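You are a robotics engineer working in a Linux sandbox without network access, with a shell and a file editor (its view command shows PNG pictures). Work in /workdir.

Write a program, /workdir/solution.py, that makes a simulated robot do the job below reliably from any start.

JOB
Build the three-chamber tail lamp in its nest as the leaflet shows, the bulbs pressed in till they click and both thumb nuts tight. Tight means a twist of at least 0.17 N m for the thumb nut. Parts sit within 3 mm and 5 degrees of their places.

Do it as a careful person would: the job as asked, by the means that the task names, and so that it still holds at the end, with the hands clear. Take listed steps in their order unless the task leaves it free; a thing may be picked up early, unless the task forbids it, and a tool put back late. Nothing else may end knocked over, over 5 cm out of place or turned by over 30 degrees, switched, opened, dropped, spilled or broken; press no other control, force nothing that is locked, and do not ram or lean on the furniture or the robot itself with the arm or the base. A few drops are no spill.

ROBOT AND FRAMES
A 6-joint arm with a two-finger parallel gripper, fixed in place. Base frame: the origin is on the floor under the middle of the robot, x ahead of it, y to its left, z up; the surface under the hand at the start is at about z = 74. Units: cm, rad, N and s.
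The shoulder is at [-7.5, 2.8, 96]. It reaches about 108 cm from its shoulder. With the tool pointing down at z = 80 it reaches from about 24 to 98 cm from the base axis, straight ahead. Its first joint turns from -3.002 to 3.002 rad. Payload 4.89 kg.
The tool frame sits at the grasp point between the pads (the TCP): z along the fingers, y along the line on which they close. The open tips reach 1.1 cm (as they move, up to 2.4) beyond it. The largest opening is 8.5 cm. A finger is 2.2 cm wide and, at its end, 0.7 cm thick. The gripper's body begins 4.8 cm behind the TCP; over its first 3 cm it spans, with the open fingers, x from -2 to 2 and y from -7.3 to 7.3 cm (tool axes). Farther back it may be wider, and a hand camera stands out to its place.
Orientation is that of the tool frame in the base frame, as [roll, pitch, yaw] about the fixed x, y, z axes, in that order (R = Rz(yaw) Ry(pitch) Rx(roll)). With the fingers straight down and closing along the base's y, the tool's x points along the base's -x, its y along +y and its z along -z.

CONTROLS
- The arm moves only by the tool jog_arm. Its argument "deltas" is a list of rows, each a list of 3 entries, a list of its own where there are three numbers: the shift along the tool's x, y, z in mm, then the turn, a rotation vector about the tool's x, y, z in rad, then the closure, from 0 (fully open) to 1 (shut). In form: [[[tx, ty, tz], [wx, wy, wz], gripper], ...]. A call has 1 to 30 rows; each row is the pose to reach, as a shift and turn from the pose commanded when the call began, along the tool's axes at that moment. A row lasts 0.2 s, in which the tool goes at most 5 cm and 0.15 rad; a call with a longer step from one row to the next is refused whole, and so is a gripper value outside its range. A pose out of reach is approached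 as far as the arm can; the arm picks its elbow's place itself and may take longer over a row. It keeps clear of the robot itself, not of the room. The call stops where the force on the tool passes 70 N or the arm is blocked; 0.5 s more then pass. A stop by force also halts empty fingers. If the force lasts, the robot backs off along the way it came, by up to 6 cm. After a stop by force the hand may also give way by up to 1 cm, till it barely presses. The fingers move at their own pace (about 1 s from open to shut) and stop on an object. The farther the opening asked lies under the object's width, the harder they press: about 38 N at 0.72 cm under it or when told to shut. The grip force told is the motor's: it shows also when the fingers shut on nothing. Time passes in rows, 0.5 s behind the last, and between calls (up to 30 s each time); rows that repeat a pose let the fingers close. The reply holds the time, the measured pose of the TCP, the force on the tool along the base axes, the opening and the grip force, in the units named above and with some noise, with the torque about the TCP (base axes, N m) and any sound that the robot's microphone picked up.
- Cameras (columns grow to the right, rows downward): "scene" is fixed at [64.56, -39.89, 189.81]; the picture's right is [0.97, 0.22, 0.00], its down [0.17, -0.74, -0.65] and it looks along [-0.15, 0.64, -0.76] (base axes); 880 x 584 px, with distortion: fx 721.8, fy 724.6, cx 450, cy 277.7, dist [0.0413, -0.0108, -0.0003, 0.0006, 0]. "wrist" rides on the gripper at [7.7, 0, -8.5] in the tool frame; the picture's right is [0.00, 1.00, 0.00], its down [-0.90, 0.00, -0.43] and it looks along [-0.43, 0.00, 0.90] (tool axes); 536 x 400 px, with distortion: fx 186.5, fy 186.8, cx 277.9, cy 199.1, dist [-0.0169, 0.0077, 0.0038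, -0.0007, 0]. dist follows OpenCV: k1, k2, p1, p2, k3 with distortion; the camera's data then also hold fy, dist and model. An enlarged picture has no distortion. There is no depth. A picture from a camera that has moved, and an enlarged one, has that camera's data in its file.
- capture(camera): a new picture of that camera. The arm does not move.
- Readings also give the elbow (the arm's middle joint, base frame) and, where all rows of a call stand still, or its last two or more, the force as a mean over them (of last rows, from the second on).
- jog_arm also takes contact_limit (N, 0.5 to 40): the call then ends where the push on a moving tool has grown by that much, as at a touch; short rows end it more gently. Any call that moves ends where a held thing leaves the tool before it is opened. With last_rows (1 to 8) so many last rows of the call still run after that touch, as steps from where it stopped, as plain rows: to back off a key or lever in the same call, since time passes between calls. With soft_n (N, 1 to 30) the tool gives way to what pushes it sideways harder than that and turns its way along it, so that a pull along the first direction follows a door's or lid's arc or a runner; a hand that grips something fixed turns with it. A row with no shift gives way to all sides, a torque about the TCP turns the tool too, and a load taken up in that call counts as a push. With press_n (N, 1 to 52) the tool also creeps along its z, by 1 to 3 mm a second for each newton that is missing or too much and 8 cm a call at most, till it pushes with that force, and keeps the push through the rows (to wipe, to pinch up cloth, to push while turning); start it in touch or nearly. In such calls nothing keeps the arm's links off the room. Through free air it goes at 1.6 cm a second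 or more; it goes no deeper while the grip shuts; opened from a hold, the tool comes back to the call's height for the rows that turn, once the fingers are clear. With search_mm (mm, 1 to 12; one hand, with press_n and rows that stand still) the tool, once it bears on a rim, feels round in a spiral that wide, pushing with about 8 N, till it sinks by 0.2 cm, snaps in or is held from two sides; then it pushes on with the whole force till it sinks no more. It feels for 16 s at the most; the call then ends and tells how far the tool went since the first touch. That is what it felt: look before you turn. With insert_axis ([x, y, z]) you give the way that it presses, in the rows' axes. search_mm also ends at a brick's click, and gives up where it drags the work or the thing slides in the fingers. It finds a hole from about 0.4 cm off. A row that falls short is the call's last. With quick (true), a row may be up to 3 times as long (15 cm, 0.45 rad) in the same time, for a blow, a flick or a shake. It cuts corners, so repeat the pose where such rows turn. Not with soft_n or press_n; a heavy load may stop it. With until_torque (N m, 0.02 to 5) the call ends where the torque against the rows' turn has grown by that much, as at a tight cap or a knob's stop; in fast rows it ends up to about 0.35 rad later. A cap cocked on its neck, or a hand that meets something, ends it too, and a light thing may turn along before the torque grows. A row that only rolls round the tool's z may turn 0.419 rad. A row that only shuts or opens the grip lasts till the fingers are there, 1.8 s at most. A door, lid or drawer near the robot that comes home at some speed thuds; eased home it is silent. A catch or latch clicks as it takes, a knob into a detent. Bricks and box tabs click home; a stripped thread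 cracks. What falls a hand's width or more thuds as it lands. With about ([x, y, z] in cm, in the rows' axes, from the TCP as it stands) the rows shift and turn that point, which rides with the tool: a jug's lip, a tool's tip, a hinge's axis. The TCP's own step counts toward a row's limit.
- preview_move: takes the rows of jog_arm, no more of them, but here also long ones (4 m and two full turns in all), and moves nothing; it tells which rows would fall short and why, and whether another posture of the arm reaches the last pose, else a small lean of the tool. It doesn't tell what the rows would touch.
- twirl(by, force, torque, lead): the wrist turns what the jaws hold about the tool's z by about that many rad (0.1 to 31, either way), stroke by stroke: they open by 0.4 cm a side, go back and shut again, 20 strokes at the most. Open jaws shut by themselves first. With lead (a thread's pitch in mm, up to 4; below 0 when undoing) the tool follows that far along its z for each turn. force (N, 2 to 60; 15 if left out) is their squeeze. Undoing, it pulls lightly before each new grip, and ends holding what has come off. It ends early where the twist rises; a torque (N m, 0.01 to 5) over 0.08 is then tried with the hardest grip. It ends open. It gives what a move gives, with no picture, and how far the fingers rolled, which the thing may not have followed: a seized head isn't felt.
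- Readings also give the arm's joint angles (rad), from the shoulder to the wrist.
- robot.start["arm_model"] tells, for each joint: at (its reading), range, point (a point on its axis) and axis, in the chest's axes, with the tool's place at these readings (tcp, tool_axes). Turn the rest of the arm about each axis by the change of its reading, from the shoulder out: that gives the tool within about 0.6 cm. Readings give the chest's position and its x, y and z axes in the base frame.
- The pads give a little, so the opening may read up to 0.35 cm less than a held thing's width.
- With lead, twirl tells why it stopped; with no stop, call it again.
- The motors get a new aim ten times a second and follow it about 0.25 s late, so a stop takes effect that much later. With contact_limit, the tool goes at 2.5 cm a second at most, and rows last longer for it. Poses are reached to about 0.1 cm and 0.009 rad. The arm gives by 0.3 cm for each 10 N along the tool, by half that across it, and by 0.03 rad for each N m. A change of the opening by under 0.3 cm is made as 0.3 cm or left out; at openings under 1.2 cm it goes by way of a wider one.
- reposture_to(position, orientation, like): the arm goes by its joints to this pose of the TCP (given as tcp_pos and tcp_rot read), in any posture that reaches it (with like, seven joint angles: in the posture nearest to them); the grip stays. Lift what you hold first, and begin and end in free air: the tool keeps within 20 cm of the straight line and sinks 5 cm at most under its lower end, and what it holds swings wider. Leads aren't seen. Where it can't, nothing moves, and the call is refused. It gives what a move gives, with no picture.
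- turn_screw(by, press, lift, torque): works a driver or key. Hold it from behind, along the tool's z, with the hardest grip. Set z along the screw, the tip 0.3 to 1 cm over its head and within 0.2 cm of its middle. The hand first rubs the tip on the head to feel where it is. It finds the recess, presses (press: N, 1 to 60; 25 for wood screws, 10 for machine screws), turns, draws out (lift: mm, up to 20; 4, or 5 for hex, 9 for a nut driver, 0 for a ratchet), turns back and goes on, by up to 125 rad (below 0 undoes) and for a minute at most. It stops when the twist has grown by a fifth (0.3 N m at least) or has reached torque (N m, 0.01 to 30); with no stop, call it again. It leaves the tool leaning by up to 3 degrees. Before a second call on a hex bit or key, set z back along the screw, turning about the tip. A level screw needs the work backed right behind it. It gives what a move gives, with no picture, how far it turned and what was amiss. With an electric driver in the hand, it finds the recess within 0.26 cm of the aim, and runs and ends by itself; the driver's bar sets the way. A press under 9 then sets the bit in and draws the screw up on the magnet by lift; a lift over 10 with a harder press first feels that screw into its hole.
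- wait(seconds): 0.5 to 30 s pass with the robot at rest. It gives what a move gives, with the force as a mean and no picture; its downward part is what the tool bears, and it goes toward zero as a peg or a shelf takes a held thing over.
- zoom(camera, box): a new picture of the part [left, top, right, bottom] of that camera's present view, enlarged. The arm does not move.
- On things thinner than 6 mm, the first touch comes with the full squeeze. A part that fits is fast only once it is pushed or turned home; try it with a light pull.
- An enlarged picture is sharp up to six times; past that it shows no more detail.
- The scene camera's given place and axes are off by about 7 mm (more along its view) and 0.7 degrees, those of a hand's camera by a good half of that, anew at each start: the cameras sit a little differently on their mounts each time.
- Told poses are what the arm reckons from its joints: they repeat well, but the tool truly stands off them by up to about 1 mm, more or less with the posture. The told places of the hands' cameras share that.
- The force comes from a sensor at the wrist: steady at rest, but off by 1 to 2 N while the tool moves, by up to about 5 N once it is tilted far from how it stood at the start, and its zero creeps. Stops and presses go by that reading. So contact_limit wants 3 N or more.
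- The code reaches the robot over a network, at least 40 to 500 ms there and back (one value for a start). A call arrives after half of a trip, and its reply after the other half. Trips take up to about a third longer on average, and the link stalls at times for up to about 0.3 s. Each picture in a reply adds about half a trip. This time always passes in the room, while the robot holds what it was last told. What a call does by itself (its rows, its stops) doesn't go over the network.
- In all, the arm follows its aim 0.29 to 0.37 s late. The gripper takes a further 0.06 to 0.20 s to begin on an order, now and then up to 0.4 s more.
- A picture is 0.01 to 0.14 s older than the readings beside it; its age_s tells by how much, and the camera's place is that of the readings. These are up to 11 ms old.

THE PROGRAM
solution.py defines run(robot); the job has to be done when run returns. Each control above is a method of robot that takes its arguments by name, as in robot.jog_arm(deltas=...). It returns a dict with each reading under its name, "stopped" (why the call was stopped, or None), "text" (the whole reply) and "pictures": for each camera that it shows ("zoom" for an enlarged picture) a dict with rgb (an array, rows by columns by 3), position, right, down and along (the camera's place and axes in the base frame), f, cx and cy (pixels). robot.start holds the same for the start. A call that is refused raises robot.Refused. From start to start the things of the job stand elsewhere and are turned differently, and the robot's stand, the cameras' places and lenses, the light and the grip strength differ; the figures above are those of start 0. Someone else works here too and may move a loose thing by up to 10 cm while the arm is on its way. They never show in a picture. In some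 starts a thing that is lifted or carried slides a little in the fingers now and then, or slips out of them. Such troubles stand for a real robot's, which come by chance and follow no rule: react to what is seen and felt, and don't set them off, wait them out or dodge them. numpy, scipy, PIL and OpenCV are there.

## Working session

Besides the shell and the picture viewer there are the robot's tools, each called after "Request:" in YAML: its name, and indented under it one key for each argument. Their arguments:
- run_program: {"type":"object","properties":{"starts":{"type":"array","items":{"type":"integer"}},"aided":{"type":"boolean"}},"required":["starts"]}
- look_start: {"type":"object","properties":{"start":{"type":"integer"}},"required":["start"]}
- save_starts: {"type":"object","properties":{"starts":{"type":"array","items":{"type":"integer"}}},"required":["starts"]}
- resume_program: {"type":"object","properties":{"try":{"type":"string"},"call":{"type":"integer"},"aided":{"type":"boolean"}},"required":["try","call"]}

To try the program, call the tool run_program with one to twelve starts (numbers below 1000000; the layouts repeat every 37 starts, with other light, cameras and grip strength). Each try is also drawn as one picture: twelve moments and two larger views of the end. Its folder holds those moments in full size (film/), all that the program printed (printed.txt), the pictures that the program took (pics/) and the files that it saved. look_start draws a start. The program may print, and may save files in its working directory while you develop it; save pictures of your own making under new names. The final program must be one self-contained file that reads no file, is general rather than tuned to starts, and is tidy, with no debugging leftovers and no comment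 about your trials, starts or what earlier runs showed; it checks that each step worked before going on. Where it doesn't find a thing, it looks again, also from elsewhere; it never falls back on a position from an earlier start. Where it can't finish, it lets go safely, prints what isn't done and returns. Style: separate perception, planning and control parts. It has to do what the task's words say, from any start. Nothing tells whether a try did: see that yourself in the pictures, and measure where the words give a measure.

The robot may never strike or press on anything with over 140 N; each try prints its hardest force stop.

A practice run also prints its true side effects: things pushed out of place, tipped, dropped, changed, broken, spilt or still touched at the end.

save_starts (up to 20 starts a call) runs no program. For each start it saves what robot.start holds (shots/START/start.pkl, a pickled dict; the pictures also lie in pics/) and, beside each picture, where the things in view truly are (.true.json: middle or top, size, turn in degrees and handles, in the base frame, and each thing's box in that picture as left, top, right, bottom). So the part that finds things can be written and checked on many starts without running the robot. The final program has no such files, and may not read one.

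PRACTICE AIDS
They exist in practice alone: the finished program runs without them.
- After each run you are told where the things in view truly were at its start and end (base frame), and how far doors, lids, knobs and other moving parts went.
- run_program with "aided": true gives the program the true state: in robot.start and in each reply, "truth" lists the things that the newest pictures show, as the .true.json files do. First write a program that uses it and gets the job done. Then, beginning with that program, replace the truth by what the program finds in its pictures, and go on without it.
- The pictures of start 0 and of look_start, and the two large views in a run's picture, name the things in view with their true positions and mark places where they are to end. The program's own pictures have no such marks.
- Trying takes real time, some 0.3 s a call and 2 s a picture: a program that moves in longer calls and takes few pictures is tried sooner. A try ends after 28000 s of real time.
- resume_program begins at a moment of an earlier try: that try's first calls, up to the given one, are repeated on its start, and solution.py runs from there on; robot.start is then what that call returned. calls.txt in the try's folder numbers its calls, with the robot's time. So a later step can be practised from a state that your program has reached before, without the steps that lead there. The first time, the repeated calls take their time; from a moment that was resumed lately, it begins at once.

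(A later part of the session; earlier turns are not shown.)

```bash
cd /workdir && ls && ls runs | tail -8 && wc -l src/*.py && cat dev/sm.sh && cat build.py
```

```text
build.py
dev
pics
runs
shots
solution.py
src
start0
038_start24
038_start26
038_start29
038_start58
038_start59
038_start60
038_start62
038_start64
   320 src/a_base.py
   234 src/b_see.py
   347 src/c_find.py
   132 src/c_find2.py
   207 src/d_plan.py
   272 src/d_plan2.py
   155 src/e_ctl.py
   322 src/f_job.py
   200 src/g_handle.py
   240 src/h_build.py
   146 src/z_dev.py
  2575 total
#!/bin/bash
# sm.sh RUN...: one line per step
for r in "$@"; do echo "== $r"; grep -h -e "^lowered" -e "^pressed" -e "^searched" -e "^touch" -e "^sits" -e CHECKP -e SETBACK -e "^park" -e SLID -e "^stray" -e "^DROP" -e "stopped: the" -e "^twist" -e Error /workdir/runs/$r/log.txt | python3 -c "
import sys,re
s=sys.stdin.read()
s=re.sub(r' force \[.*','',s); s=re.sub(r'park .*','park',s); s=re.sub(r' *#\d+ .*fingers rolled: (\S+) .*stopped: (.{0,22}).*',r'twirl \1 \2',s)
s=re.sub(r'(\d\.\d\d)\d+',r'\1',s); s=re.sub(r' +',' ',s); s=re.sub(r'pressed (\d+) (\S+)( \d+)?',r'p\1:\2',s); s=s.replace('lowered to','L').replace('touch at','T')
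s=re.sub(r'stray [a-z ]* \[.*?\] z\[\s*\S+\s+\S+\s+(\S+)\s*\] h\S+',r'stray z\1',s); s=re.sub(r'SETBACK .*? cm ','!! ',s); s=re.sub(r'in hand .* SLID','slid',s)
s=re.sub(r'sits (.*?) \[(.*?)\] z\[.*?\] h\S+',r'sits[\2]',s)
print(s.replace('\n',' | ').replace('CHECKPOINT step','\n').replace(' call ','@'))"; done
import sys, re, glob
# build.py [final] [extra files...]
args = sys.argv[1:]
final = 'final' in args
extra = [a for a in args if a.endswith('.py')]
files = sorted(glob.glob('/workdir/src/[a-y]_*.py'))
text = ''.join(open(f).read() for f in files)
if final:
    text = ''.join(l for l in text.splitlines(True) if '#DEV' not in l)
else:
    o = dict(a.split('=') for a in args if '=' in a)
    call = 0
    if 'resume' in o:
        call = int(re.search(rf"CHECKPOINT step {o['first']} call (\d+)", open(f"/workdir/runs/{o['resume']}/log.txt").read()).group(1))
        print('resume', o['resume'], 'call', call)
    text += f"\nRESUME, FIRST, LAST, CALL0 = {o.get('resume')!r}, {o.get('first', 0)}, {o.get('last', 99)}, {call}\n"
    text += ''.join('\n' + open(f).read() for f in extra) + open('/workdir/src/z_dev.py').read()
open('/workdir/solution.py', 'w').write(text.rstrip('\n') + '\n')
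if not final:
    open('/workdir/dev/sol.py', 'w').write(text)
compile(text, 'solution.py', 'exec')
print(len(text.splitlines()), 'lines')
```

```bash
cd /workdir && python3 build.py final && awk 'length>120{print FILENAME": "FNR": "length}' solution.py; python3 -m pyflakes solution.py 2>&1 | head; grep -n -i -E "dbg|show\(|dump|truth|#DEV|open\(|imwrite|\.save" solution.py | head -20; for r in 038_start58 038_start64; do dev/sm.sh $r; done
```

```text
2396 lines
python3.13: No module named pyflakes
== 038_start58

 0@38 | DROP reflector [ 0.03 -0.02 0.3 ] | !! dropped on purpose | stray z1. 0.81 | stray z0.99 0.78 | sits[ 0.03 -0.01 0.05] 0.79 0.1 | 
 1@76 | park | L -0.00 | L 0.29 | T 0.08 | p12:0.06 | p22:0.01 | p32:-0.07 | 
 2@136 | park |  SLID | L 0.02 | park | L 0.00 | L 0.52 | searched 0.07 [-0.09 0.13] | T 0.10 | p12:0.06 | p22:0.02 | p32:-0.08 | 
 3@217 | L 0.41 | T 0.10 | p12:0.07 | p22:0.04 | p32:-0.08 | 
 4@259 | DROP gasket [-0.14 0.06 0.3 ] | !! dropped on purpose | stray z0.94 0.9 | stray z0.94 0.89 | L 1.36 | T 1.33 | p15:1.31 | p25:1.29 | p16:1.27 | p25:1.29 | p40:1.26 | p52:1.2 | sits[-0.03 0.00 -0.04] 0.39 0.14 | stray z0.39 0.74 | stray z1. 0.88 | T 1.34 | p15:1.32 | p25:1.28 | p16:1.28 | p25:1.29 | p40:1.25 | p52:1.19 | sits[-0.02 -0.20 0.15 ] 0.58 0.28 | stray z0.96 0.89 | stray z0.95 0.86 | !! it does not lie in its seat | stray z0.95 0.89 | stray z0.95 0.87 | T 1.15 | p15:0.51 | p25:-0.02 | sits[-0.01 -0.11 -0.01] 0.81 0.15 | 
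 5@394 | L 0.00 | sits[-0.05 0.06 0.02] 0.84 0.12 | 
 6@421 | L 0.00 | sits[-0.02 0.01 0.00] 0.85 0.04 | 
 7@446 | L 0.01 | sits[0.07 0.01 0.06] 0.8 0.14 | 
 8@471 | DROP bezel [0.43 0.25 0.3 ] | !! dropped on purpose | stray z0.43 0.54 | stray z0.43 0.0 | stray z0.92 0.71 | stray z0.92 0.74 |  SLID | L 2.84 | searched 0.09 [0.02 0.01] | L 0.08 | sits[-0.04 0.06 -0.04] 0.74 0.17 | 
 9@540 | 
== 038_start64

 0@38 | DROP reflector [-0.31 -0.07 0.3 ] | !! dropped on purpose | stray z1. 0.74 | stray z1. 0.75 | sits[-0.04 0.03 0.07] 0.78 0.12 | 
 1@78 | park | L -0.00 | L 0.54 | searched 0.09 [0.07 0.21] | T 0.15 | p12:0.12 | p22:0.07 | p32:-0.02 | 
 2@142 | park | L -0.01 | L 0.69 | searched 0.57 [-0.15 -0.12] | !! it does not go into its seat |  SLID | L 0.69 | searched 0.61 [-0.19 -0.17 ] | !! it does not go into its seat | stray z-0.11 0.8 | stray z-0.08 0.75 | park | L -0.0 | stray z-0.03 0.83 | stray z-0.06 0.85 | L 0.28 | T 0.13 | p12:0.10 | p22:0.09 | p32:-0.01 | 
 3@274 | stray z-0.07 0.75 | park | L -0.04 | stray z-0.04 0.92 | stray z-0.06 0.81 | L 0.70 | searched 0.08 [0.05 0.16] | T 0.13 | p12:0.09 | p22:-0.01 | 
 4@352 | DROP gasket [0.07 0.10 0.3 ] | !! dropped on purpose | stray z0.99 0.75 | stray z0.96 0.82 | T 1.13 | p15:0.71 | p25:0.33 | p16:0.39 | p25:0.35 | p40:0.31 | p52:0.27 | sits[-0.03 0.11 0.21 ] 0.63 0.32 | stray z0.76 0.4 | stray z0.76 0.0 | T 0.43 | p15:0.36 | p25:0.00 | sits[-0.09 0.15 -0.00] 0.73 0.18 | 
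 5@429 |  SLID | L -0.00 | sits[-0.05 -0.03 0.04] 0.79 0.14 | 
 6@456 | L 0.01 | sits[-0.03 0.01 0.04] 0.76 0.12 | 
 7@480 |  SLID | L 0.04 | sits[0.05 0.02 0.05] 0.8 0.14 | 
 8@507 | DROP bezel [-0.49 -0.08 0.3 ] | !! dropped on purpose | stray z0.66 0.68 | stray z0.66 0.73 | stray z0.98 0.8 | stray z0.98 0.83 | L 2.70 | searched 0.01 [0.06 0.06] | L -0.00 | sits[-0.03 -0.01 -0.02] 0.74 0.08 | 
 9@592 | 
```

```bash
cd /workdir && sed -n 1,560p solution.py
```

```text
"""Builds the three-chamber tail lamp in its nest.

Order of the leaflet: reflector, three bulbs, gasket, three lenses, bezel, two thumb nuts.
Parts of this file: geometry, part models, perception, planning, control, the job.
Lengths are in cm, angles in rad, poses are 4 x 4 matrices in the robot's base frame.
"""
import contextlib
import functools
import itertools
from dataclasses import dataclass, field

import cv2
import numpy as np
from scipy import ndimage
from scipy.optimize import least_squares
from scipy.spatial import ConvexHull, QhullError
from scipy.spatial.transform import Rotation

# ======================================================================================
# Geometry
# ======================================================================================

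UP = np.array([0.0, 0.0, 1.0])


def turn(vector):
    return Rotation.from_rotvec(vector).as_matrix()


def turn_vector(matrix):
    return Rotation.from_matrix(matrix).as_rotvec()


def rot_x(angle):
    return turn([angle, 0, 0])


def rot_y(angle):
    return turn([0, angle, 0])


def rot_z(angle):
    return turn([0, 0, angle])


def make_pose(position=(0, 0, 0), rotation=None):
    pose = np.eye(4)
    pose[:3, 3] = position
    if rotation is not None:
        pose[:3, :3] = rotation
    return pose


def spun(rotation):
    return make_pose(rotation=rotation)


def shifted(pose, offset):
    """The pose moved along the base axes."""
    return make_pose(pose[:3, 3] + offset, pose[:3, :3])


def inverse(pose):
    return make_pose(-pose[:3, :3].T @ pose[:3, 3], pose[:3, :3].T)


def carry(pose, points):
    return np.asarray(points, float) @ pose[:3, :3].T + pose[:3, 3]


def unit(vector):
    return vector / (np.linalg.norm(vector, axis=-1, keepdims=True) + 1e-12)


def heading(vector):
    return float(np.arctan2(vector[1], vector[0]))


def level(angle):
    return np.array([np.cos(angle), np.sin(angle), 0.0])


def wrap(angle, period=2 * np.pi):
    return (angle + period / 2) % period - period / 2


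def angle_between(a, b):
    return float(np.arccos(np.clip(unit(a) @ unit(b), -1, 1)))


def flat_distance(a, b):
    return float(np.linalg.norm((np.asarray(a) - b)[:2]))


def swing(a, b):
    """The shortest rotation that takes direction a to direction b."""
    axis = np.cross(a, b)
    if np.linalg.norm(axis) < 1e-9:
        axis = np.cross(a, [0.6, 0.8, 0.01])
    return turn(unit(axis) * angle_between(a, b))


class Solid:
    """A convex body, kept as its corners and its bounding planes."""

    def __init__(self, corners, planes=None):
        self.corners = np.asarray(corners, float)
        if planes is None:
            planes = np.unique(np.round(ConvexHull(self.corners).equations, 5), axis=0)
        self.planes = planes
        self.middle = (self.corners.max(0) + self.corners.min(0)) / 2
        self.radius = float(np.linalg.norm(self.corners - self.middle, axis=1).max())

    def at(self, pose):
        normals = self.planes[:, :3] @ pose[:3, :3].T
        return Solid(carry(pose, self.corners), np.c_[normals, self.planes[:, 3] - normals @ pose[:3, 3]])

    def distance(self, points):
        """A lower bound of the distance to the body; below zero inside."""
        return (points @ self.planes[:, :3].T + self.planes[:, 3]).max(-1)

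    def hides(self, eye, points, margin=0.0):
        """Which points lie behind the body (grown by margin) as seen from the eye."""
        rays = points - eye
        room = margin - self.planes[:, 3] - self.planes[:, :3] @ eye
        slope = rays @ self.planes[:, :3].T
        slope[np.abs(slope) < 1e-9] = 1e-9
        enter = np.where(slope < 0, room / slope, 0.0).max(1)
        leave = np.where(slope > 0, room / slope, np.inf).min(1)
        return (enter < leave) & (enter < 1 - 0.03 / np.linalg.norm(rays, axis=1))


def box_corners(x, y, z):
    return np.array(list(itertools.product(x, y, z)), float)


def box(x, y, z):
    return Solid(box_corners(x, y, z))


def ring(radius, z, x=0.0, count=32):
    angle = np.arange(count) * 2 * np.pi / count
    return np.c_[x + radius * np.cos(angle), radius * np.sin(angle), np.full(count, z)]


def lathe(profile, x=0.0, count=32):
    """A round body from (height, radius) pairs."""
    return Solid(np.vstack([ring(radius, z, x, count) for z, radius in profile]))


def slab(length, width, z, corner):
    """A plate with rounded corners."""
    centres = box_corners((corner - length / 2, length / 2 - corner), (corner - width / 2, width / 2 - corner), z)
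    return Solid((centres[:, None] + ring(corner, 0, count=12)).reshape(-1, 3))


def circle_edge(radius, z, x=0.0, side=0, count=36):
    """Samples of a level circle: points, tangents, and the half that shows (1 far, -1 near, 0 both)."""
    points = ring(radius, z, x, count)
    return np.c_[points, np.cross(UP, ring(1, 0, count=count)), np.full(count, side)]


def line_edge(start, end, count):
    start, end = np.array(start, float), np.array(end, float)
    share = (np.arange(count)[:, None] + 0.75) / (count + 0.5)
    return np.c_[start + (end - start) * share, np.tile(unit(end - start), (count, 1)), np.zeros(count)]


def frame_edge(x, y, z, counts):
    corners = [(x[0], y[0], z), (x[1], y[0], z), (x[1], y[1], z), (x[0], y[1], z)]
    return np.vstack([line_edge(corners[i], corners[(i + 1) % 4], counts[i % 2]) for i in range(4)])


# ======================================================================================
# Part models
# ======================================================================================

TABLE_Z = 74.0
CHAMBERS = {"orange": -6.0, "red": 0.0, "white": 6.0}
STUDS = (-11.8, 11.8)
PLATES = ("reflector", "gasket", "bezel")
ROUND = ("lens", "nut")
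# Heights over the nest's plate.
NEST_THICKNESS = 1.0
POCKET_FLOOR = 1.9
HOUSING_TOP = 2.2
SOCKET_TOP = 2.78
GASKET_TOP = 2.6
COLLAR_TOP = 2.9
BEZEL_TOP = 3.7
STUD_TOP = 4.9
# A bulb's origin is the middle of its glass; x runs along its blade's width, z to its dome.
BULB_SHOULDER = 1.4
BLADE_LENGTH = 0.8
BULB_CROWN = 1.3
LENS_HEIGHT = 3.6
FLANGE_WIDTH = 5.14
NUT_HEIGHT = 1.7
REST_HEIGHT = 1.4
THREAD_PITCH_MM = 1.0


@dataclass
class Shape:
    """What the camera can match (outlines of solids, drawn edges) and what the hand must avoid."""
    solids: list
    edges: np.ndarray = field(default_factory=lambda: np.zeros((0, 7)))
    bulk: list = None

    def __post_init__(self):
        self.bulk = self.bulk or self.solids
        self.corners = np.vstack([solid.corners for solid in self.bulk])
        self.radius = float(np.linalg.norm(self.corners, axis=1).max())


def holed_plate(thickness, big, small):
    holes = [(x, big, 40) for x in CHAMBERS.values()] + [(x, small, 14) for x in STUDS]
    edges = [circle_edge(r, thickness, x, -1, n) for x, r, n in holes]
    edges += [circle_edge(r, 0, x, 1, n) for x, r, n in holes[:3]]
    return Shape([slab(26, 5.6, (0, thickness), 0.6)], np.vstack(edges))


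def nest_shape(bare):
    """The nest with the housing; the sockets and the pocket show only while it is bare."""
    solids = [box((-15.95, 15.95), (-5.13, 5.13), (-NEST_THICKNESS + 0.05, 0)),
              box((-13, 13), (-2.8, 2.8), (0, HOUSING_TOP - 0.03))]
    solids += [lathe([(COLLAR_TOP, 0.295), (STUD_TOP - 0.08, 0.295), (STUD_TOP, 0.24)], x, 16) for x in STUDS]
    blocks = [box((x - 1.3, x + 1.3), (side * 2.85, side * 3.65), (0, 1.4))
              for x in (-10.2, 0, 10.2) for side in (-1, 1)]
    blocks += [box((side * 13.05, side * 14.05), (-1.5, 1.5), (0, 1.4)) for side in (-1, 1)]
    collars = [lathe([(HOUSING_TOP, 0.6), (COLLAR_TOP, 0.6)], x, 12) for x in STUDS]
    sockets = [lathe([(POCKET_FLOOR, 1.0), (SOCKET_TOP - 0.1, 1.0), (SOCKET_TOP, 0.9)], x) for x in CHAMBERS.values()]
    edges = [frame_edge((x - 2.2, x + 2.2), (-5.0, -4.0), 0.02, (4, 3)) for x in (-6, 0)]
    return Shape(solids + (sockets if bare else []), np.vstack(edges), solids + blocks + collars + sockets)


def leaflet_shape():
    """The stand of the leaflet; its origin is the middle of its front foot."""
    return Shape([Solid([(x, y, z) for x in (-21.2, 21.2) for y, z in ((0, 0), (14.7, 26.7), (20, 0))])])


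SHAPES = {
    "nest": nest_shape(False),
    "bare nest": nest_shape(True),
    "leaflet": leaflet_shape(),
    "reflector": Shape([slab(16.4, 4.4, (0, 0.2), 0.4)]
                       + [lathe([(0.2, 1.85), (1.48, 1.85), (1.6, 1.75)], x) for x in CHAMBERS.values()]),
    "gasket": holed_plate(0.4, 1.97, 0.68),
    "bezel": holed_plate(0.8, 2.33, 0.36),
    "lens": Shape([lathe([(0, 2.57), (0.3, 2.57)], count=48),
                   lathe([(0.3, 2.25), (2.95, 2.22), (3.39, 1.9), (LENS_HEIGHT, 0.8)], count=48)],
                  np.vstack([circle_edge(r, z, side=-1, count=60) for r, z in ((2.225, 2.95), (1.905, 3.39))])),
    "nut": Shape([lathe([(0, 0.78), (0.5, 0.78)]), lathe([(0.5, 1.135), (NUT_HEIGHT, 1.135)])],
                 np.vstack([circle_edge(0.32, z, count=12) for z in (-0.01, NUT_HEIGHT + 0.01)])),
    "bulb": Shape([box((-0.69, 0.69), (-0.187, 0.187), (-BULB_SHOULDER - BLADE_LENGTH + 0.02, -BULB_SHOULDER)),
                   lathe([(-BULB_SHOULDER, 0.905), (-0.95, 0.905)], count=24),
                   lathe([(-0.95, 0.77), (-0.6, 1.0), (0.6, 1.0), (0.96, 0.9), (1.23, 0.63), (BULB_CROWN, 0.15)],
                         count=24)]),
    "rack": Shape([box((-7.5, 7.5), (-2, 2), (0, 1.17))]
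                  + [lathe([(1.17, 1.0), (1.9, 1.0), (2.0, 0.9)], x, 24) for x in (-5, 0, 5)]),
}


@dataclass(eq=False)
class Thing:
    kind: str
    pose: np.ndarray
    colour: str = ""
    support: float = 0.0
    fitted: bool = False

    @property
    def shape(self):
        return SHAPES[self.kind]

    @property
    def position(self):
        return self.pose[:3, 3]

    @property
    def name(self):
        return f"{self.colour} {self.kind}".strip()

    def bulk(self):
        return [solid.at(self.pose) for solid in self.shape.bulk]


FULL_OPENING = 8.5
PAD_HALF_WIDTH = 1.1
CAMERA_IN_TOOL = make_pose((7.7, 0, -8.5), np.c_[[0, 1, 0], [-0.9035, 0, -0.4286], [-0.4286, 0, 0.9035]])


def tip_reach(opening):
    """How far the fingertips stand beyond the TCP; they swing on links of 5.7 cm."""
    return float(np.sqrt(5.715 ** 2 - (3.76 - (FULL_OPENING - opening) / 2) ** 2) - 3.28)


def bearing_reach(opening):
    """The same for fingertips that bear on something."""
    return tip_reach(opening) - 0.09


def hand_solids(opening):
    """The fingers (pad, back and links of each), the palm, the body, the camera and the rear box."""
    tip, half = tip_reach(opening), opening / 2
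    solids = []
    for side in (-1, 1):
        pad = box_corners((-PAD_HALF_WIDTH, PAD_HALF_WIDTH), (half, half + 0.72), (tip - 3.75, tip))
        back = np.vstack([box_corners((-0.8, 0.8), (half + 0.5, half + 0.75), (tip - 0.1,)),
                          box_corners((-0.8, 0.8), (half + 0.5, half + 1.4), (tip - 0.9, tip - 3.75))])
        links = np.vstack([box_corners((-1.5, 1.5), (half + 0.3, half + 2.6), (tip - 3.6,)),
                           box_corners((-2, 2), (half + 0.3, half + 3.0), (tip - 5.0,)),
                           box_corners((-2, 2), (1.0, 6.2 + 0.13 * opening), (-7.0 + 0.2 * opening, -8.5))])
        solids += [Solid(corners * (1, side, 1)) for corners in (pad, back, links)]
    solids += [box((-2, 2), (-4, 4), (-9, -4.8)), lathe([(-8, 3.0), (-9.3, 3.9), (-19, 3.9)], count=12),
               box((-1.3, 1.3), (-1.3, 1.3), (-2.7, -0.1)).at(CAMERA_IN_TOOL),
               box((-5.5, -3.0), (-1.7, 1.7), (-12.2, -7.7))]
    return solids


# ======================================================================================
# Perception: views and edge fitting
# ======================================================================================

class View:
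    """An undistorted picture with the camera's pose; mount corrects the told pose."""

    def __init__(self, picture, mount=None):
        self.rgb = np.ascontiguousarray(picture["rgb"][..., :3])
        self.focal = np.array([picture["f"], picture.get("fy") or picture["f"]], float)
        self.centre = np.array([picture["cx"], picture["cy"]], float) - 0.5
        if picture.get("dist") is not None:
            matrix = np.eye(3)
            matrix[(0, 1), (0, 1)], matrix[:2, 2] = self.focal, self.centre
            self.rgb = cv2.undistort(self.rgb, matrix, np.array(picture["dist"], float))
        self.size = np.array(self.rgb.shape[1::-1])
        axes = np.c_[picture["right"], picture["down"], picture["along"]]
        self.told = make_pose(picture["position"], Rotation.from_matrix(axes).as_matrix())
        self.pose = self.told if mount is None else self.told @ mount
        self.smooth = cv2.GaussianBlur(self.rgb.astype(np.float32), (0, 0), 0.8)
        self.blockers = []
        self.tool = None

    @property
    def eye(self):
        return self.pose[:3, 3]

    def local(self, points):
        return (points - self.eye) @ self.pose[:3, :3]

    def project(self, points):
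        local = self.local(points)
        return local[..., :2] / np.maximum(local[..., 2:], 0.1) * self.focal + self.centre

    def shows(self, points, border=2.0):
        pixels = self.project(points)
        inside = ((pixels >= border) & (pixels <= self.size - 1 - border)).all(-1)
        return inside & (self.local(points)[..., 2] > 1)

    def on_level(self, pixels, z):
        """Where the rays through these pixels meet the level plane at height z."""
        slopes = (np.asarray(pixels, float) - self.centre) / self.focal
        rays = np.concatenate([slopes, np.ones(slopes.shape[:-1] + (1,))], -1) @ self.pose[:3, :3].T
        return self.eye + rays * ((z - self.eye[2]) / np.minimum(rays[..., 2:], -1e-3))

    def sample(self, image, points):
        pixels = self.project(points).astype(np.float32)
        return cv2.remap(image, pixels[..., 0], pixels[..., 1], cv2.INTER_LINEAR)

    def cover(self, solids):
        """The mask of the pixels that these solids cover."""
        mask = np.zeros(self.rgb.shape[:2], np.uint8)
        for solid in solids:
            corners = solid.corners[self.local(solid.corners)[:, 2] > 0.3]
            if len(corners) > 2:
                pixels = np.clip(self.project(corners), -2e4, 2e4).round().astype(np.int32)
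                cv2.fillConvexPoly(mask, cv2.convexHull(pixels), 1)
        return mask > 0


def outline(view, solid, spacing):
    """Points and tangents along the outline of a convex solid, about spacing cm apart."""
    if view.local(solid.corners)[:, 2].min() < 0.3:
        return np.zeros((0, 6))
    order = cv2.convexHull(view.project(solid.corners).astype(np.float32), returnPoints=False)[:, 0]
    corners = solid.corners[order]
    sides = np.roll(corners, -1, 0) - corners
    lengths = np.linalg.norm(np.cross(sides, unit(corners - view.eye)), axis=1) + 1e-9
    ends = np.cumsum(lengths)
    marks = np.arange(0.5, max(12, int(ends[-1] / spacing))) / max(12, int(ends[-1] / spacing)) * ends[-1]
    index = np.searchsorted(ends, marks)
    share = 1 - (ends[index] - marks) / lengths[index]
    return np.c_[corners[index] + sides[index] * share[:, None], unit(sides[index])]


def visible_edges(view, shape, pose):
    """The model's edges that the view should show: points and tangents in the base frame."""
    solids = [solid.at(pose) for solid in shape.solids]
    bulk = solids if shape.bulk is shape.solids else [solid.at(pose) for solid in shape.bulk]
    samples = [outline(view, solid, np.clip(solid.radius / 14, 0.07, 0.6)) for solid in solids]
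    samples = np.vstack(samples)
    for solid in bulk:
        samples = samples[~solid.hides(view.eye, samples[:, :3], -0.02)]
    points, tangents = carry(pose, shape.edges[:, :3]), shape.edges[:, 3:6] @ pose[:3, :3].T
    facing = ((view.eye - points) * np.cross(tangents, pose[:3, 2])).sum(1)
    keep = facing * shape.edges[:, 6] <= 0
    for solid in bulk:
        keep &= ~solid.hides(view.eye, points, -0.02) | (shape.edges[:, 6] > 0)
    samples = np.vstack([samples, np.c_[points, tangents][keep]])
    samples = samples[view.shows(samples[:, :3], 4)]
    for solid in view.blockers:
        samples = samples[~solid.hides(view.eye, samples[:, :3], 0.06)]
    return samples[:, :3], samples[:, 3:]


class EdgeScan:
    """The picture's contrast across each of the model's edges, within reach cm of them."""

    def __init__(self, view, shape, pose, reach):
        self.view = view
        points, tangents = visible_edges(view, shape, pose)
        self.count = len(points)
        if not self.count:
            return
        self.model_points = carry(inverse(pose), points)
        self.pixels = view.project(points)
        along = unit(view.project(points + 0.01 * tangents) - self.pixels)
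        self.normals = np.c_[along[:, 1], -along[:, 0]]
        self.scale = view.focal[0] / np.median(view.local(points)[:, 2])
        self.noise = np.hypot(0.5, 0.008 * self.scale)
        span = int(max(reach * self.scale, 3 * self.noise) + 2)
        steps = np.arange(-span, span + 1)
        grid = (self.pixels[:, None] + self.normals[:, None] * steps[:, None]).astype(np.float32)
        profile = sum(cv2.remap(view.smooth, *np.moveaxis(grid + np.float32(k * along[:, None]), 2, 0),
                                cv2.INTER_LINEAR, borderMode=cv2.BORDER_REPLICATE) for k in (-1.5, 0, 1.5)) / 3
        contrast = np.linalg.norm(profile[:, 2:] - profile[:, :-2], axis=2) / (profile[:, 1:-1].mean(2) + 40)
        before, here, after = contrast[:, :-2], contrast[:, 1:-1], contrast[:, 2:]
        self.offsets = steps[2:-2] + np.clip(0.5 * (before - after) / (before - 2 * here + after - 1e-9), -0.5, 0.5)
        strength = np.maximum(here - 0.03, 0)
        self.strength = np.where((here >= before) & (here > after), strength / (strength + 0.1), 0)

    def displacement(self, pose):
        return ((self.view.project(carry(pose, self.model_points)) - self.pixels) * self.normals).sum(1)

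    def agreement(self, displacement, width):
        gap = self.offsets - displacement[:, None]
        return self.strength * np.exp(-0.5 * (gap / width) ** 2)

    def support(self, pose):
        """For each edge sample, from 0 to 1, how well the picture bears it out."""
        return np.minimum(self.agreement(self.displacement(pose), 1.5 * self.noise).max(1) / 0.4, 1)

    def equations(self, pose, width):
        """Weighted rows for a step of the part (6 columns) and of the camera's mount (6 more)."""
        displacement = self.displacement(pose)
        agreement = self.agreement(displacement, max(width * self.scale, 1.2 * self.noise))
        best = agreement.argmax(1)[:, None]
        weight = np.take_along_axis(agreement, best, 1)[:, 0]
        gap = np.take_along_axis(self.offsets, best, 1)[:, 0] - displacement
        points = carry(pose, self.model_points)
        local = self.view.local(points)
        slope = np.c_[self.normals, -(self.normals * local[:, :2]).sum(1) / local[:, 2]]
        slope *= self.view.focal[0] / local[:, 2:]
        in_base = slope @ self.view.pose[:3, :3].T
        rows = np.c_[in_base, np.cross(points - pose[:3, 3], in_base), -slope, -np.cross(local, slope)]
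        weight = np.sqrt(weight * min(1, 60 / self.count)) / np.hypot(self.noise, 0.3 * width * self.scale)
        return rows * weight[:, None], gap * weight


def edge_support(shape, views, pose):
    scans = [scan for scan in (EdgeScan(view, shape, pose, 0.0) for view in views) if scan.count]
    marks = np.concatenate([scan.support(pose) for scan in scans] + [np.zeros(0)])
    return float(marks.sum() / max(len(marks), 25))


def best_shift(shape, views, pose, axes, reach):
    """The shift along two axes, within reach, under which the most edges match."""
    step = max(reach / 10, 0.04)
    shifts = np.array(list(itertools.product(np.arange(-reach, reach + 1e-6, step), repeat=2)))
    total = -0.02 * (shifts ** 2).sum(1) / reach ** 2
    scans = [scan for scan in (EdgeScan(view, shape, pose, 1.5 * reach) for view in views) if scan.count]
    for scan in scans:
        rates = np.array([scan.displacement(shifted(pose, 0.1 * axis)) * 10 for axis in axes])
        blurred = ndimage.gaussian_filter1d(scan.strength, max(0.6 * step * scan.scale, 1), axis=1)
        blurred = np.minimum(blurred / (np.percentile(blurred.max(1), 60) + 1e-6), 1)
        index = np.clip(np.round(shifts @ rates) + blurred.shape[1] // 2, 0, blurred.shape[1] - 1).astype(int)
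        total += blurred[np.arange(scan.count), index].sum(1) / sum(each.count for each in scans)
    return shifted(pose, shifts[total.argmax()] @ np.array(axes))


def fit_pose(shape, views, guess, spread, axes=None, reach=0.3, start=None, mount_spread=None):
    """Moves a model till its edges lie on the picture's.

    spread says how far the pose may be from the guess (three shifts and three turns, along axes).
    With mount_spread the views' common mount is fitted too. Returns the pose and its support.
    """
    axes = np.eye(3) if axes is None else axes
    prior = np.zeros((12, 12))
    prior[:3, :3] = prior[3:6, 3:6] = axes.T
    prior[6:, 6:] = np.eye(6)
    prior /= np.r_[spread, np.full(6, 1e-6) if mount_spread is None else mount_spread][:, None]
    pose = guess if start is None else start
    widths = [width for width in reach * 0.5 ** np.arange(1, 7) if width > 0.015] + [0.0]
    for width in widths:
        scans = [scan for scan in (EdgeScan(view, shape, pose, 3 * width) for view in views) if scan.count]
        for _ in range(3 if scans else 0):
            mount = inverse(views[0].told) @ views[0].pose
            drift = np.r_[pose[:3, 3] - guess[:3, 3], turn_vector(pose[:3, :3] @ guess[:3, :3].T),
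                          np.zeros(6) if mount_spread is None else np.r_[mount[:3, 3], turn_vector(mount[:3, :3])]]
            rows, gaps = zip(*[scan.equations(pose, width) for scan in scans], (prior, -prior @ drift))
            step = np.linalg.lstsq(np.vstack(rows), np.concatenate(gaps), rcond=None)[0]
            pose = make_pose(pose[:3, 3] + step[:3], turn(step[3:6]) @ pose[:3, :3])
            if mount_spread is not None:
                for view in views:
                    view.pose = view.told @ mount @ make_pose(step[6:9], turn(step[9:]))
    return pose, edge_support(shape, views, pose)


def sight_nest(view, rough, depths):
    """The bare nest's pose and support as one view gives them; it may lie at these depths beyond the rough pose."""
    shape = SHAPES["bare nest"]
    ray = unit(rough[:3, 3] - view.eye)
    starts = [best_shift(shape, [view], shifted(rough, depth * ray), view.pose[:3, :2].T, 1.5) for depth in depths]
    fits = [fit_pose(shape, [view], start, (1, 1, 0.6, 0.015, 0.015, 0.05), reach=0.5) for start in starts]
    return max(fits, key=lambda fit: fit[1])


def calibrate_mount(views, rough):
    """The hand camera's true seat, the nest's pose and its support, from views of the bare nest taken all round."""
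    anchors = box_corners((-8, 8), (-4, 4), (2,))

    def unpack(x):
        return make_pose(x[:3], turn(x[3:6])), make_pose(rough[:3, 3] + x[6:9], rot_z(x[9]) @ rough[:3, :3])

    def misfit(x, sightings):
        mount, nest = unpack(x)
        gaps = [(carry(told @ mount, seen) - carry(nest, anchors)).ravel() for told, seen in sightings]
        return np.concatenate(gaps + [0.1 * x[:3], 10 * x[3:6], 0.01 * x[6:8], 0.2 * x[8:]])

    nest = rough
    for depths in ((-1.6, -0.8, 0, 0.8, 1.6), (-0.6, 0, 0.6)):
        fits = [sight_nest(view, nest, depths) for view in views]
        least = 0.8 * max(support for _, support in fits)
        sightings = [(view.told, view.local(carry(pose, anchors)))
                     for view, (pose, support) in zip(views, fits) if support >= least]
        mount, nest = unpack(least_squares(misfit, np.zeros(10), loss="soft_l1", f_scale=0.1, args=(sightings,)).x)
        for view in views:
            view.pose = view.told @ mount
    nest, support = fit_pose(SHAPES["bare nest"], views, nest, (1, 1, 1, 1e-4, 1e-4, 0.05), reach=0.25,
                             mount_spread=(0.6, 0.6, 0.6, 0.008, 0.008, 0.008))
    return inverse(views[0].told) @ views[0].pose, nest, support


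# ======================================================================================
# Perception: finding things on the bench
# ======================================================================================

class Tints:
    """Soft colour classes of an image, whose brightness and colour cast are judged by the green mat in it."""
    MAT = np.array([47.0, 85.0, 81.0], np.float32)
```

```bash
cd /workdir && cat src/f_job.py
```

```text
# ======================================================================================
# The job: getting to know the bench
# ======================================================================================

# Places over which to look at the bench: x and y in the nest's frame, and how the camera is turned.
MAIN_STATIONS = [(-38, -8, 0), (-36, 14, 0), (0, -8, 0), (0, 8, 0), (36, 14, 0), (38, -8, 0)]
SIDE_STATIONS = [(52, 6, 0.6), (40, 26, 0.6), (28, 24, 1.2), (16, 10, 0), (-16, 10, 0), (-28, 24, -1.2),
                 (-42, 24, -0.6), (-52, 2, -0.6), (-18, -14, 0), (18, -14, 0)]
LOOK_DISTANCES = {"reflector": 22, "bulb": 20, "gasket": 25, "lens": 22, "bezel": 25, "nut": 20}


class Workplace:
    """The robot together with what it knows of the bench."""

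    def __init__(self, robot):
        self.arm = Arm(robot)
        self.cameras = Cameras(robot, self.arm)
        self.kinematics = Kinematics(robot.start)
        self.router = Router(self.kinematics)
        self.first_view = View(robot.start["pictures"]["scene"])
        self.nest = None
        self.leaflet = None
        self.things = []
        self.clutter = []
        self.mat_points = np.zeros((0, 3))
        self.held = None
        self.hold = None
        self.lost = []
        self.upset = set()
        self.nest_views = []

    @property
    def table_z(self):
        return self.nest.pose[2, 3] - NEST_THICKNESS if self.nest else TABLE_Z

    @property
    def load(self):
        return carry(self.hold, outer_points(self.held.kind)) if self.held else None

    def loose(self):
        return [thing for thing in self.things if not thing.fitted and thing is not self.held]

    def on_nest(self, x=0.0, y=0.0, z=0.0):
        return self.nest.pose @ make_pose((x, y, z))

    def solids(self, ignored=None):
        """The bodies of the known things that stand on the bench."""
        things = [thing for thing in (self.nest, self.leaflet, *self.things) if thing not in (None, self.held, ignored)]
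        return [solid for thing in things for solid in thing.bulk()]

    def obstacles(self, ignored=None):
        return self.solids(ignored) + self.clutter

    def clearance(self):
        return Clearance(self.obstacles(), self.table_z)

    def route(self, goal):
        opening = max(self.arm.opening, self.arm.asked_opening)
        return self.router.route(self.arm.pose, goal, self.clearance(), opening, self.load)

    def travel(self, *goals):
        """Goes to the first of the goals that has a clear way."""
        clearance = self.clearance()
        for goal, reachable in zip(goals, self.kinematics.reaches(goals)):
            if reachable and (len(goals) == 1 or clearance.of_hand([goal], self.arm.opening, self.load) > 1):
                way = self.route(goal)
                if way:
                    self.arm.follow(way)
                    return goal
        raise Setback("there is no clear way")

    def viewpoints(self, point, distance, facing=None, slant=0.0):
        """Poses from which to look at the point, the wanted one first."""
        outward = heading(self.kinematics.outward(point))
        facing = outward if facing is None else facing
        options = [(facing + swivel, slant + more, distance * farther)
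                   for more, farther in ((0, 1), (0.2, 1), (0.4, 1.1), (0.6, 1.3), (0.8, 1.6))
                   for swivel in (0, wrap(outward - facing), 0.5, -0.5, 1.0, -1.0)]
        return [viewpoint(point, reach, direction, lean) for direction, lean, reach in options]

    def first_looks(self):
        """Views in which to seek the nest: those of the start, then new ones from high over the robot's front."""
        yield self.first_view
        yield self.cameras.wide
        for direction in (0.0, -0.8, 0.8):
            self.travel(make_pose(50 * level(direction) + UP * (TABLE_Z + 36), hand_down(direction)))
            yield self.cameras.scene()
            yield self.cameras.wrist()

    def get_bearings(self):
        """Finds the nest and the leaflet roughly."""
        for view in self.first_looks():
            nest = find_nest(view, (50, 0), 85)
            leaflet = None if nest is None else find_leaflet([view], nest)
            if leaflet is not None:
                self.nest, self.leaflet = Thing("bare nest", nest), Thing("leaflet", leaflet)
                return
        raise Setback("the nest and its leaflet are not to be seen")

    def calibrate(self):
        """Finds the nest's exact pose and the true seat of the hand's camera, from views all round the nest."""
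        facing = heading(self.nest.pose[:3, 1])
        self.travel(*self.viewpoints(carry(self.nest.pose, (0, -2, 2)), 27, facing))
        rough = find_nest(self.cameras.wrist(), self.nest.position, 25)
        if rough is not None:
            self.leaflet.pose = rough @ inverse(self.nest.pose) @ self.leaflet.pose
            self.nest.pose = rough
        views = [self.cameras.close_up(carry(self.nest.pose, box_corners((-16, 16), (-5, 5), (0,))))]
        for swivel, distance, slant in ((-1.45, 19, 0.1), (-0.5, 15, 0.75), (0, 15, 0.1), (0.5, 15, 0.75),
                                        (1.45, 19, 0.1)):
            self.travel(*self.viewpoints(carry(self.nest.pose, (0, 0, 2)), distance, facing + swivel, slant))
            views.append(self.cameras.close_up(carry(self.nest.pose, box_corners((-9, 9), (-5, 5), (1,)))))
        mount, pose, support = calibrate_mount(views, self.nest.pose)
        dbg("mount", mount[:3, 3], turn_vector(mount[:3, :3]), brief(pose), support)  #DEV
        if support < 0.72:
            raise Setback("the views of the nest do not agree")
        self.cameras.mount, self.nest.pose = mount, pose

    def survey(self, stations):
        """Looks over the bench from stations given in the nest's frame."""
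        views = []
        for x, y, swivel in stations:
            try:
                self.travel(*self.viewpoints(self.on_nest(x, y)[:3, 3], 32, heading(self.nest.pose[:3, 1]) + swivel))
            except Setback:
                continue
            views += self.cameras.panorama()
        if not views:
            raise Setback("no place from which to look over the bench is in reach")
        leaflet = find_leaflet(views, self.nest.pose, self.leaflet.pose)
        if leaflet is not None:
            self.leaflet.pose = leaflet
        chart = self.refresh(views, self.on_nest(0, 5, 0.5), (68, 38))
        self.mat_points = np.vstack([self.mat_points, chart.points[~chart.grown(~chart.bench(), 4)][::37]])

    def refresh(self, views, frame, halves, *unlisted):
        """Brings the list of loose things and the clutter up to date with what the views show."""
        fixed = [self.nest, self.leaflet] + [thing for thing in self.things if thing.fitted]
        chart = Overhead(views, frame, halves, 0.2, [solid for thing in fixed for solid in thing.bulk()])
        for thing in self.loose():
            if chart.read(chart.valid, carry(thing.pose, outer_points(thing.kind))).mean() > 0.7:
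                if not still_there(thing, best_views(views, thing.position)):
                    dbg("   gone", thing.name, brief(thing.pose))  #DEV
                    self.things.remove(thing)
        found, clutter = find_things(chart, self.table_z, [*self.loose(), *unlisted])
        self.things += found
        self.clutter = [solid for solid in self.clutter if chart.read(chart.valid, solid.middle[None]) < 0.5] + clutter
        dbg("   refresh: new", [(t.name, t.position.round(1), round(t.support, 2)) for t in found], len(self.clutter), "clutter")  #DEV
        return chart

    def look_round(self, point, distance, *unlisted):
        """Looks down on a place and takes stock of what lies round it."""
        self.travel(*self.viewpoints(point, distance))
        view = self.cameras.close_up(point + box_corners((-10, 10), (-10, 10), (0,)))
        self.refresh([view], make_pose((*point[:2], self.table_z + 1.5)), (24, 24), *unlisted)

    def find(self, kind, colour):
        """The loose part of this kind, freshly seen; it is sought ever more widely if it is not where it was."""
        def alike(things):
            return [thing for thing in things if (thing.kind, thing.colour) == (kind, colour)]

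        def rank(thing):
            return flat_distance(thing.position, self.nest.position) - 40 * thing.support

        for thing in alike(self.lost):
            self.lost.remove(thing)
            if self.seek(thing):
                return thing
        for stations in (None, None, MAIN_STATIONS, SIDE_STATIONS, MAIN_STATIONS):
            if stations:
                self.survey(stations)
            for thing in sorted(alike(self.loose()), key=rank):
                self.look_round(thing.position, LOOK_DISTANCES[kind])
                if thing in self.things and self.locate(thing):
                    return thing
                self.look_round(thing.position, 36)
            if stations and not alike(self.loose()):
                for place in self.odd_patches(kind):
                    thing = Thing(kind, make_pose(place), colour)
                    if self.seek(thing):
                        return thing
        raise Impasse(f"{colour} {kind}: it is not to be seen on the bench".strip())

    def odd_patches(self, kind):
        """Places where the bench shows something unknown that is big enough to be such a part, and then the nest."""
        least = 0.3 * np.ptp(SHAPES[kind].corners, axis=0).max()
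        patches = [solid for solid in self.clutter if solid.radius > least
                   and self.kinematics.reaches(self.viewpoints(solid.middle, 32)[:1])[0]]
        return [solid.middle for solid in sorted(patches, key=lambda solid: solid.radius)[:6]] + [self.nest.position]

    def locate(self, thing):
        """Fixes the pose of the part under the camera; a part that does not bear this out is struck off."""
        views = [self.close_up(thing)]
        if thing.kind == "bulb":
            across = [heading(thing.pose[:3, 2]) + side for side in (-np.pi / 2, np.pi / 2)]
            across.sort(key=lambda facing: -level(facing) @ self.kinematics.outward(thing.position))
            self.travel(*self.viewpoints(thing.position, 16, across[0], 0.7))
            views.append(self.close_up(thing))
            thing.pose, thing.support = fit_lying_bulb(thing, views, self.table_z, views[0].blockers, True)
        else:
            thing.pose, thing.support = fit_level(thing.kind, views, thing.pose, 0.7)
        dbg("located", thing.name, brief(thing.pose), round(thing.support, 2))  #DEV
        show("locate " + thing.name, views, [(thing.shape, thing.pose)])  #DEV
        if thing.support > (0.5 if thing.kind in ROUND else 0.7) and thing.kind not in self.upset:
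            return True
        self.things.remove(thing)
        return self.examine(thing) and self.enter(thing)

    def uncover(self, thing):
        """A part that is lifted from a rest leaves that rest standing where the part hid it."""
        if thing.kind in PLATES and abs(thing.position[2] - self.table_z - REST_HEIGHT) < 0.4:
            self.clutter.append(box((-10, 10), (-3.5, 3.5), (-REST_HEIGHT, 0)).at(thing.pose))

    def lose(self, thing):
        """Strikes a part off the list; it lies somewhere near its last pose, and maybe not as it should."""
        thing.fitted = False
        if thing in self.things:
            self.things.remove(thing)
        self.lost.append(thing)
        self.upset.add(thing.kind)

    def enter(self, thing):
        """Puts a part on the list and takes stock of what lies round it."""
        self.things = [other for other in self.things if other.fitted or other.kind != thing.kind
                       or flat_distance(other.position, thing.position) > 1.5]
        self.look_round(thing.position, 30, thing)
        self.things.append(thing)
        return True

    def seek(self, thing):
        """Looks for a stray part on the nest, if it was last near there, and round its last place."""
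        last = make_pose((*thing.position[:2], self.table_z + 1.5))
        if (np.abs(carry(inverse(self.nest.pose), thing.position)[:2]) < (22, 12)).all():
            if self.seek_on_nest(thing, self.look_over_nest()):
                return self.enter(thing)
        thing.pose = last
        views = self.look_about(thing.position, 32, 13 + thing.shape.radius / 2)
        traces = [Trace(view, thing, self.solids()) for view in views]
        return self.fit_anyhow(thing, traces, 16, 0.3) and self.examine(thing) and self.enter(thing)

    def seek_on_nest(self, thing, views):
        """Tells a part on or by the nest from the rest by what has changed there."""
        thing.pose = self.on_nest(0, 0, 2)
        loose = [solid for other in self.loose() for solid in other.bulk()]
        traces = [Trace(view, thing, loose, changes(view, before, thing.position[2]))
                  for view, before in zip(views, self.nest_views)]
        dump(f"nest{_shots[0] + 1}", (views, self.nest_views))  #DEV
        return self.fit_anyhow(thing, traces, 22, 0.25, *self.open_seats(thing.kind)) and self.examine(thing, traces)

    def open_seats(self, kind):
        """The poses in which a part comes to rest that has fallen into one of its free seats."""
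        places = {"bulb": (), "lens": CHAMBERS.values(), "nut": STUDS}.get(kind, (0,))
        heights = {"gasket": (0, 0.6, 1.2), "nut": (0.6,)}.get(kind, (0,))
        seats = [self.on_nest(x, 0, SEAT_HEIGHTS[kind] + height) for x in places for height in heights]
        taken = [thing.position for thing in self.things if thing.kind == kind]
        return [seat for seat in seats if all(flat_distance(seat[:3, 3], place) > 1 for place in taken)]

    def examine(self, thing, traces=()):
        """Fixes the pose of a part that is not on the list from close views all round, however it lies."""
        middle = carry(thing.pose, thing.shape.corners.mean(0))
        views = self.look_about(middle, LOOK_DISTANCES[thing.kind] - 2, thing.shape.radius + 1.5)
        traces = [*traces, *[Trace(view, thing, self.solids()) for view in views]]
        if not self.fit_anyhow(thing, traces, thing.shape.radius + 2, 0.42, thing.pose):
            return False
        if thing.kind == "bulb":
            thing.pose, thing.support = fit_roll(thing.pose, views)
        return True

    def fit_anyhow(self, thing, traces, reach, least, *hints):
        dump(f"stray{_shots[0] + 1}", (thing, [t.view for t in traces], [t.fit for t in traces], reach, self.things, self.nest, self.leaflet))  #DEV
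        thing.pose, thing.support = fit_anyhow(thing, traces, reach, self.solids(), self.table_z, hints)
        dbg("stray", thing.name, brief(thing.pose), round(thing.support, 2))  #DEV
        show("stray " + thing.name, [t.view for t in traces[-3:]], [(thing.shape, thing.pose)])  #DEV
        return thing.support > least

    def look_about(self, point, distance, half):
        """Views of a place from its left, from above and from its right."""
        self.arm.asked_opening = FULL_OPENING
        outward = heading(self.kinematics.outward(point))
        views = []
        for swivel, slant in ((-1.2, 0.6), (0, 0), (1.2, 0.6)):
            self.travel(*self.viewpoints(point, distance, outward + swivel, slant))
            views.append(self.cameras.close_up(point + np.vstack([ring(half, z) for z in (-1, 1)])))
            views[-1].blockers += self.leaflet.bulk()
        return views

    def look_over_nest(self):
        """Three views of the nest, from the same places each time."""
        self.arm.asked_opening = FULL_OPENING
        views = []
        for index, (x, slant) in enumerate(((-12, 0.5), (0, 0.0), (12, 0.5))):
            options = self.viewpoints(self.on_nest(x, 0, 2)[:3, 3], 28, heading(self.nest.pose[:3, 1]), slant)
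            self.travel(*[view.tool for view in self.nest_views[index:index + 1]], *options)
            views.append(self.cameras.close_up(carry(self.nest.pose, box_corners((-19, 19), (-8, 8), (2,)))))
        return views

    def watch_nest(self):
        """Takes the views of the nest by which a part that falls on it can later be told from the rest."""
        self.nest_views = self.look_over_nest()

    def sits(self, part):
        """Whether the nest shows the part at its pose, at a glance or else at a closer look."""
        views = self.look_over_nest()
        pose, support = fit_pose(part.shape, views, part.pose, (0.2, 0.2, 0.2, 0.005, 0.02, 0.02), reach=0.3)
        dbg("sits", part.name, brief(inverse(part.pose) @ pose), round(support, 2), round(mismatch(part.kind, pose, part.pose), 2))  #DEV
        show("sits", views, [(part.shape, pose)])  #DEV
        if support < 0.58 or mismatch(part.kind, pose, part.pose) > 0.28:
            seen = Thing(part.kind, part.pose, part.colour)
            if not self.seek_on_nest(seen, views) or mismatch(part.kind, seen.pose, part.pose) > 0.3:
                return False
        self.nest_views = views
        return True

    def close_up(self, thing):
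        """An enlarged view of a part; what else is known to stand in front of it is left out of any fit."""
        view = self.cameras.close_up(np.vstack([carry(thing.pose, thing.shape.corners),
                                                thing.position + box_corners(*[(-1.7, 1.7)] * 3)]))
        near = [other for other in (self.leaflet, *self.things) if other is not thing and other is not self.held]
        view.blockers += [solid for other in near if other.kind not in PLATES for solid in other.bulk()]
        return view
```

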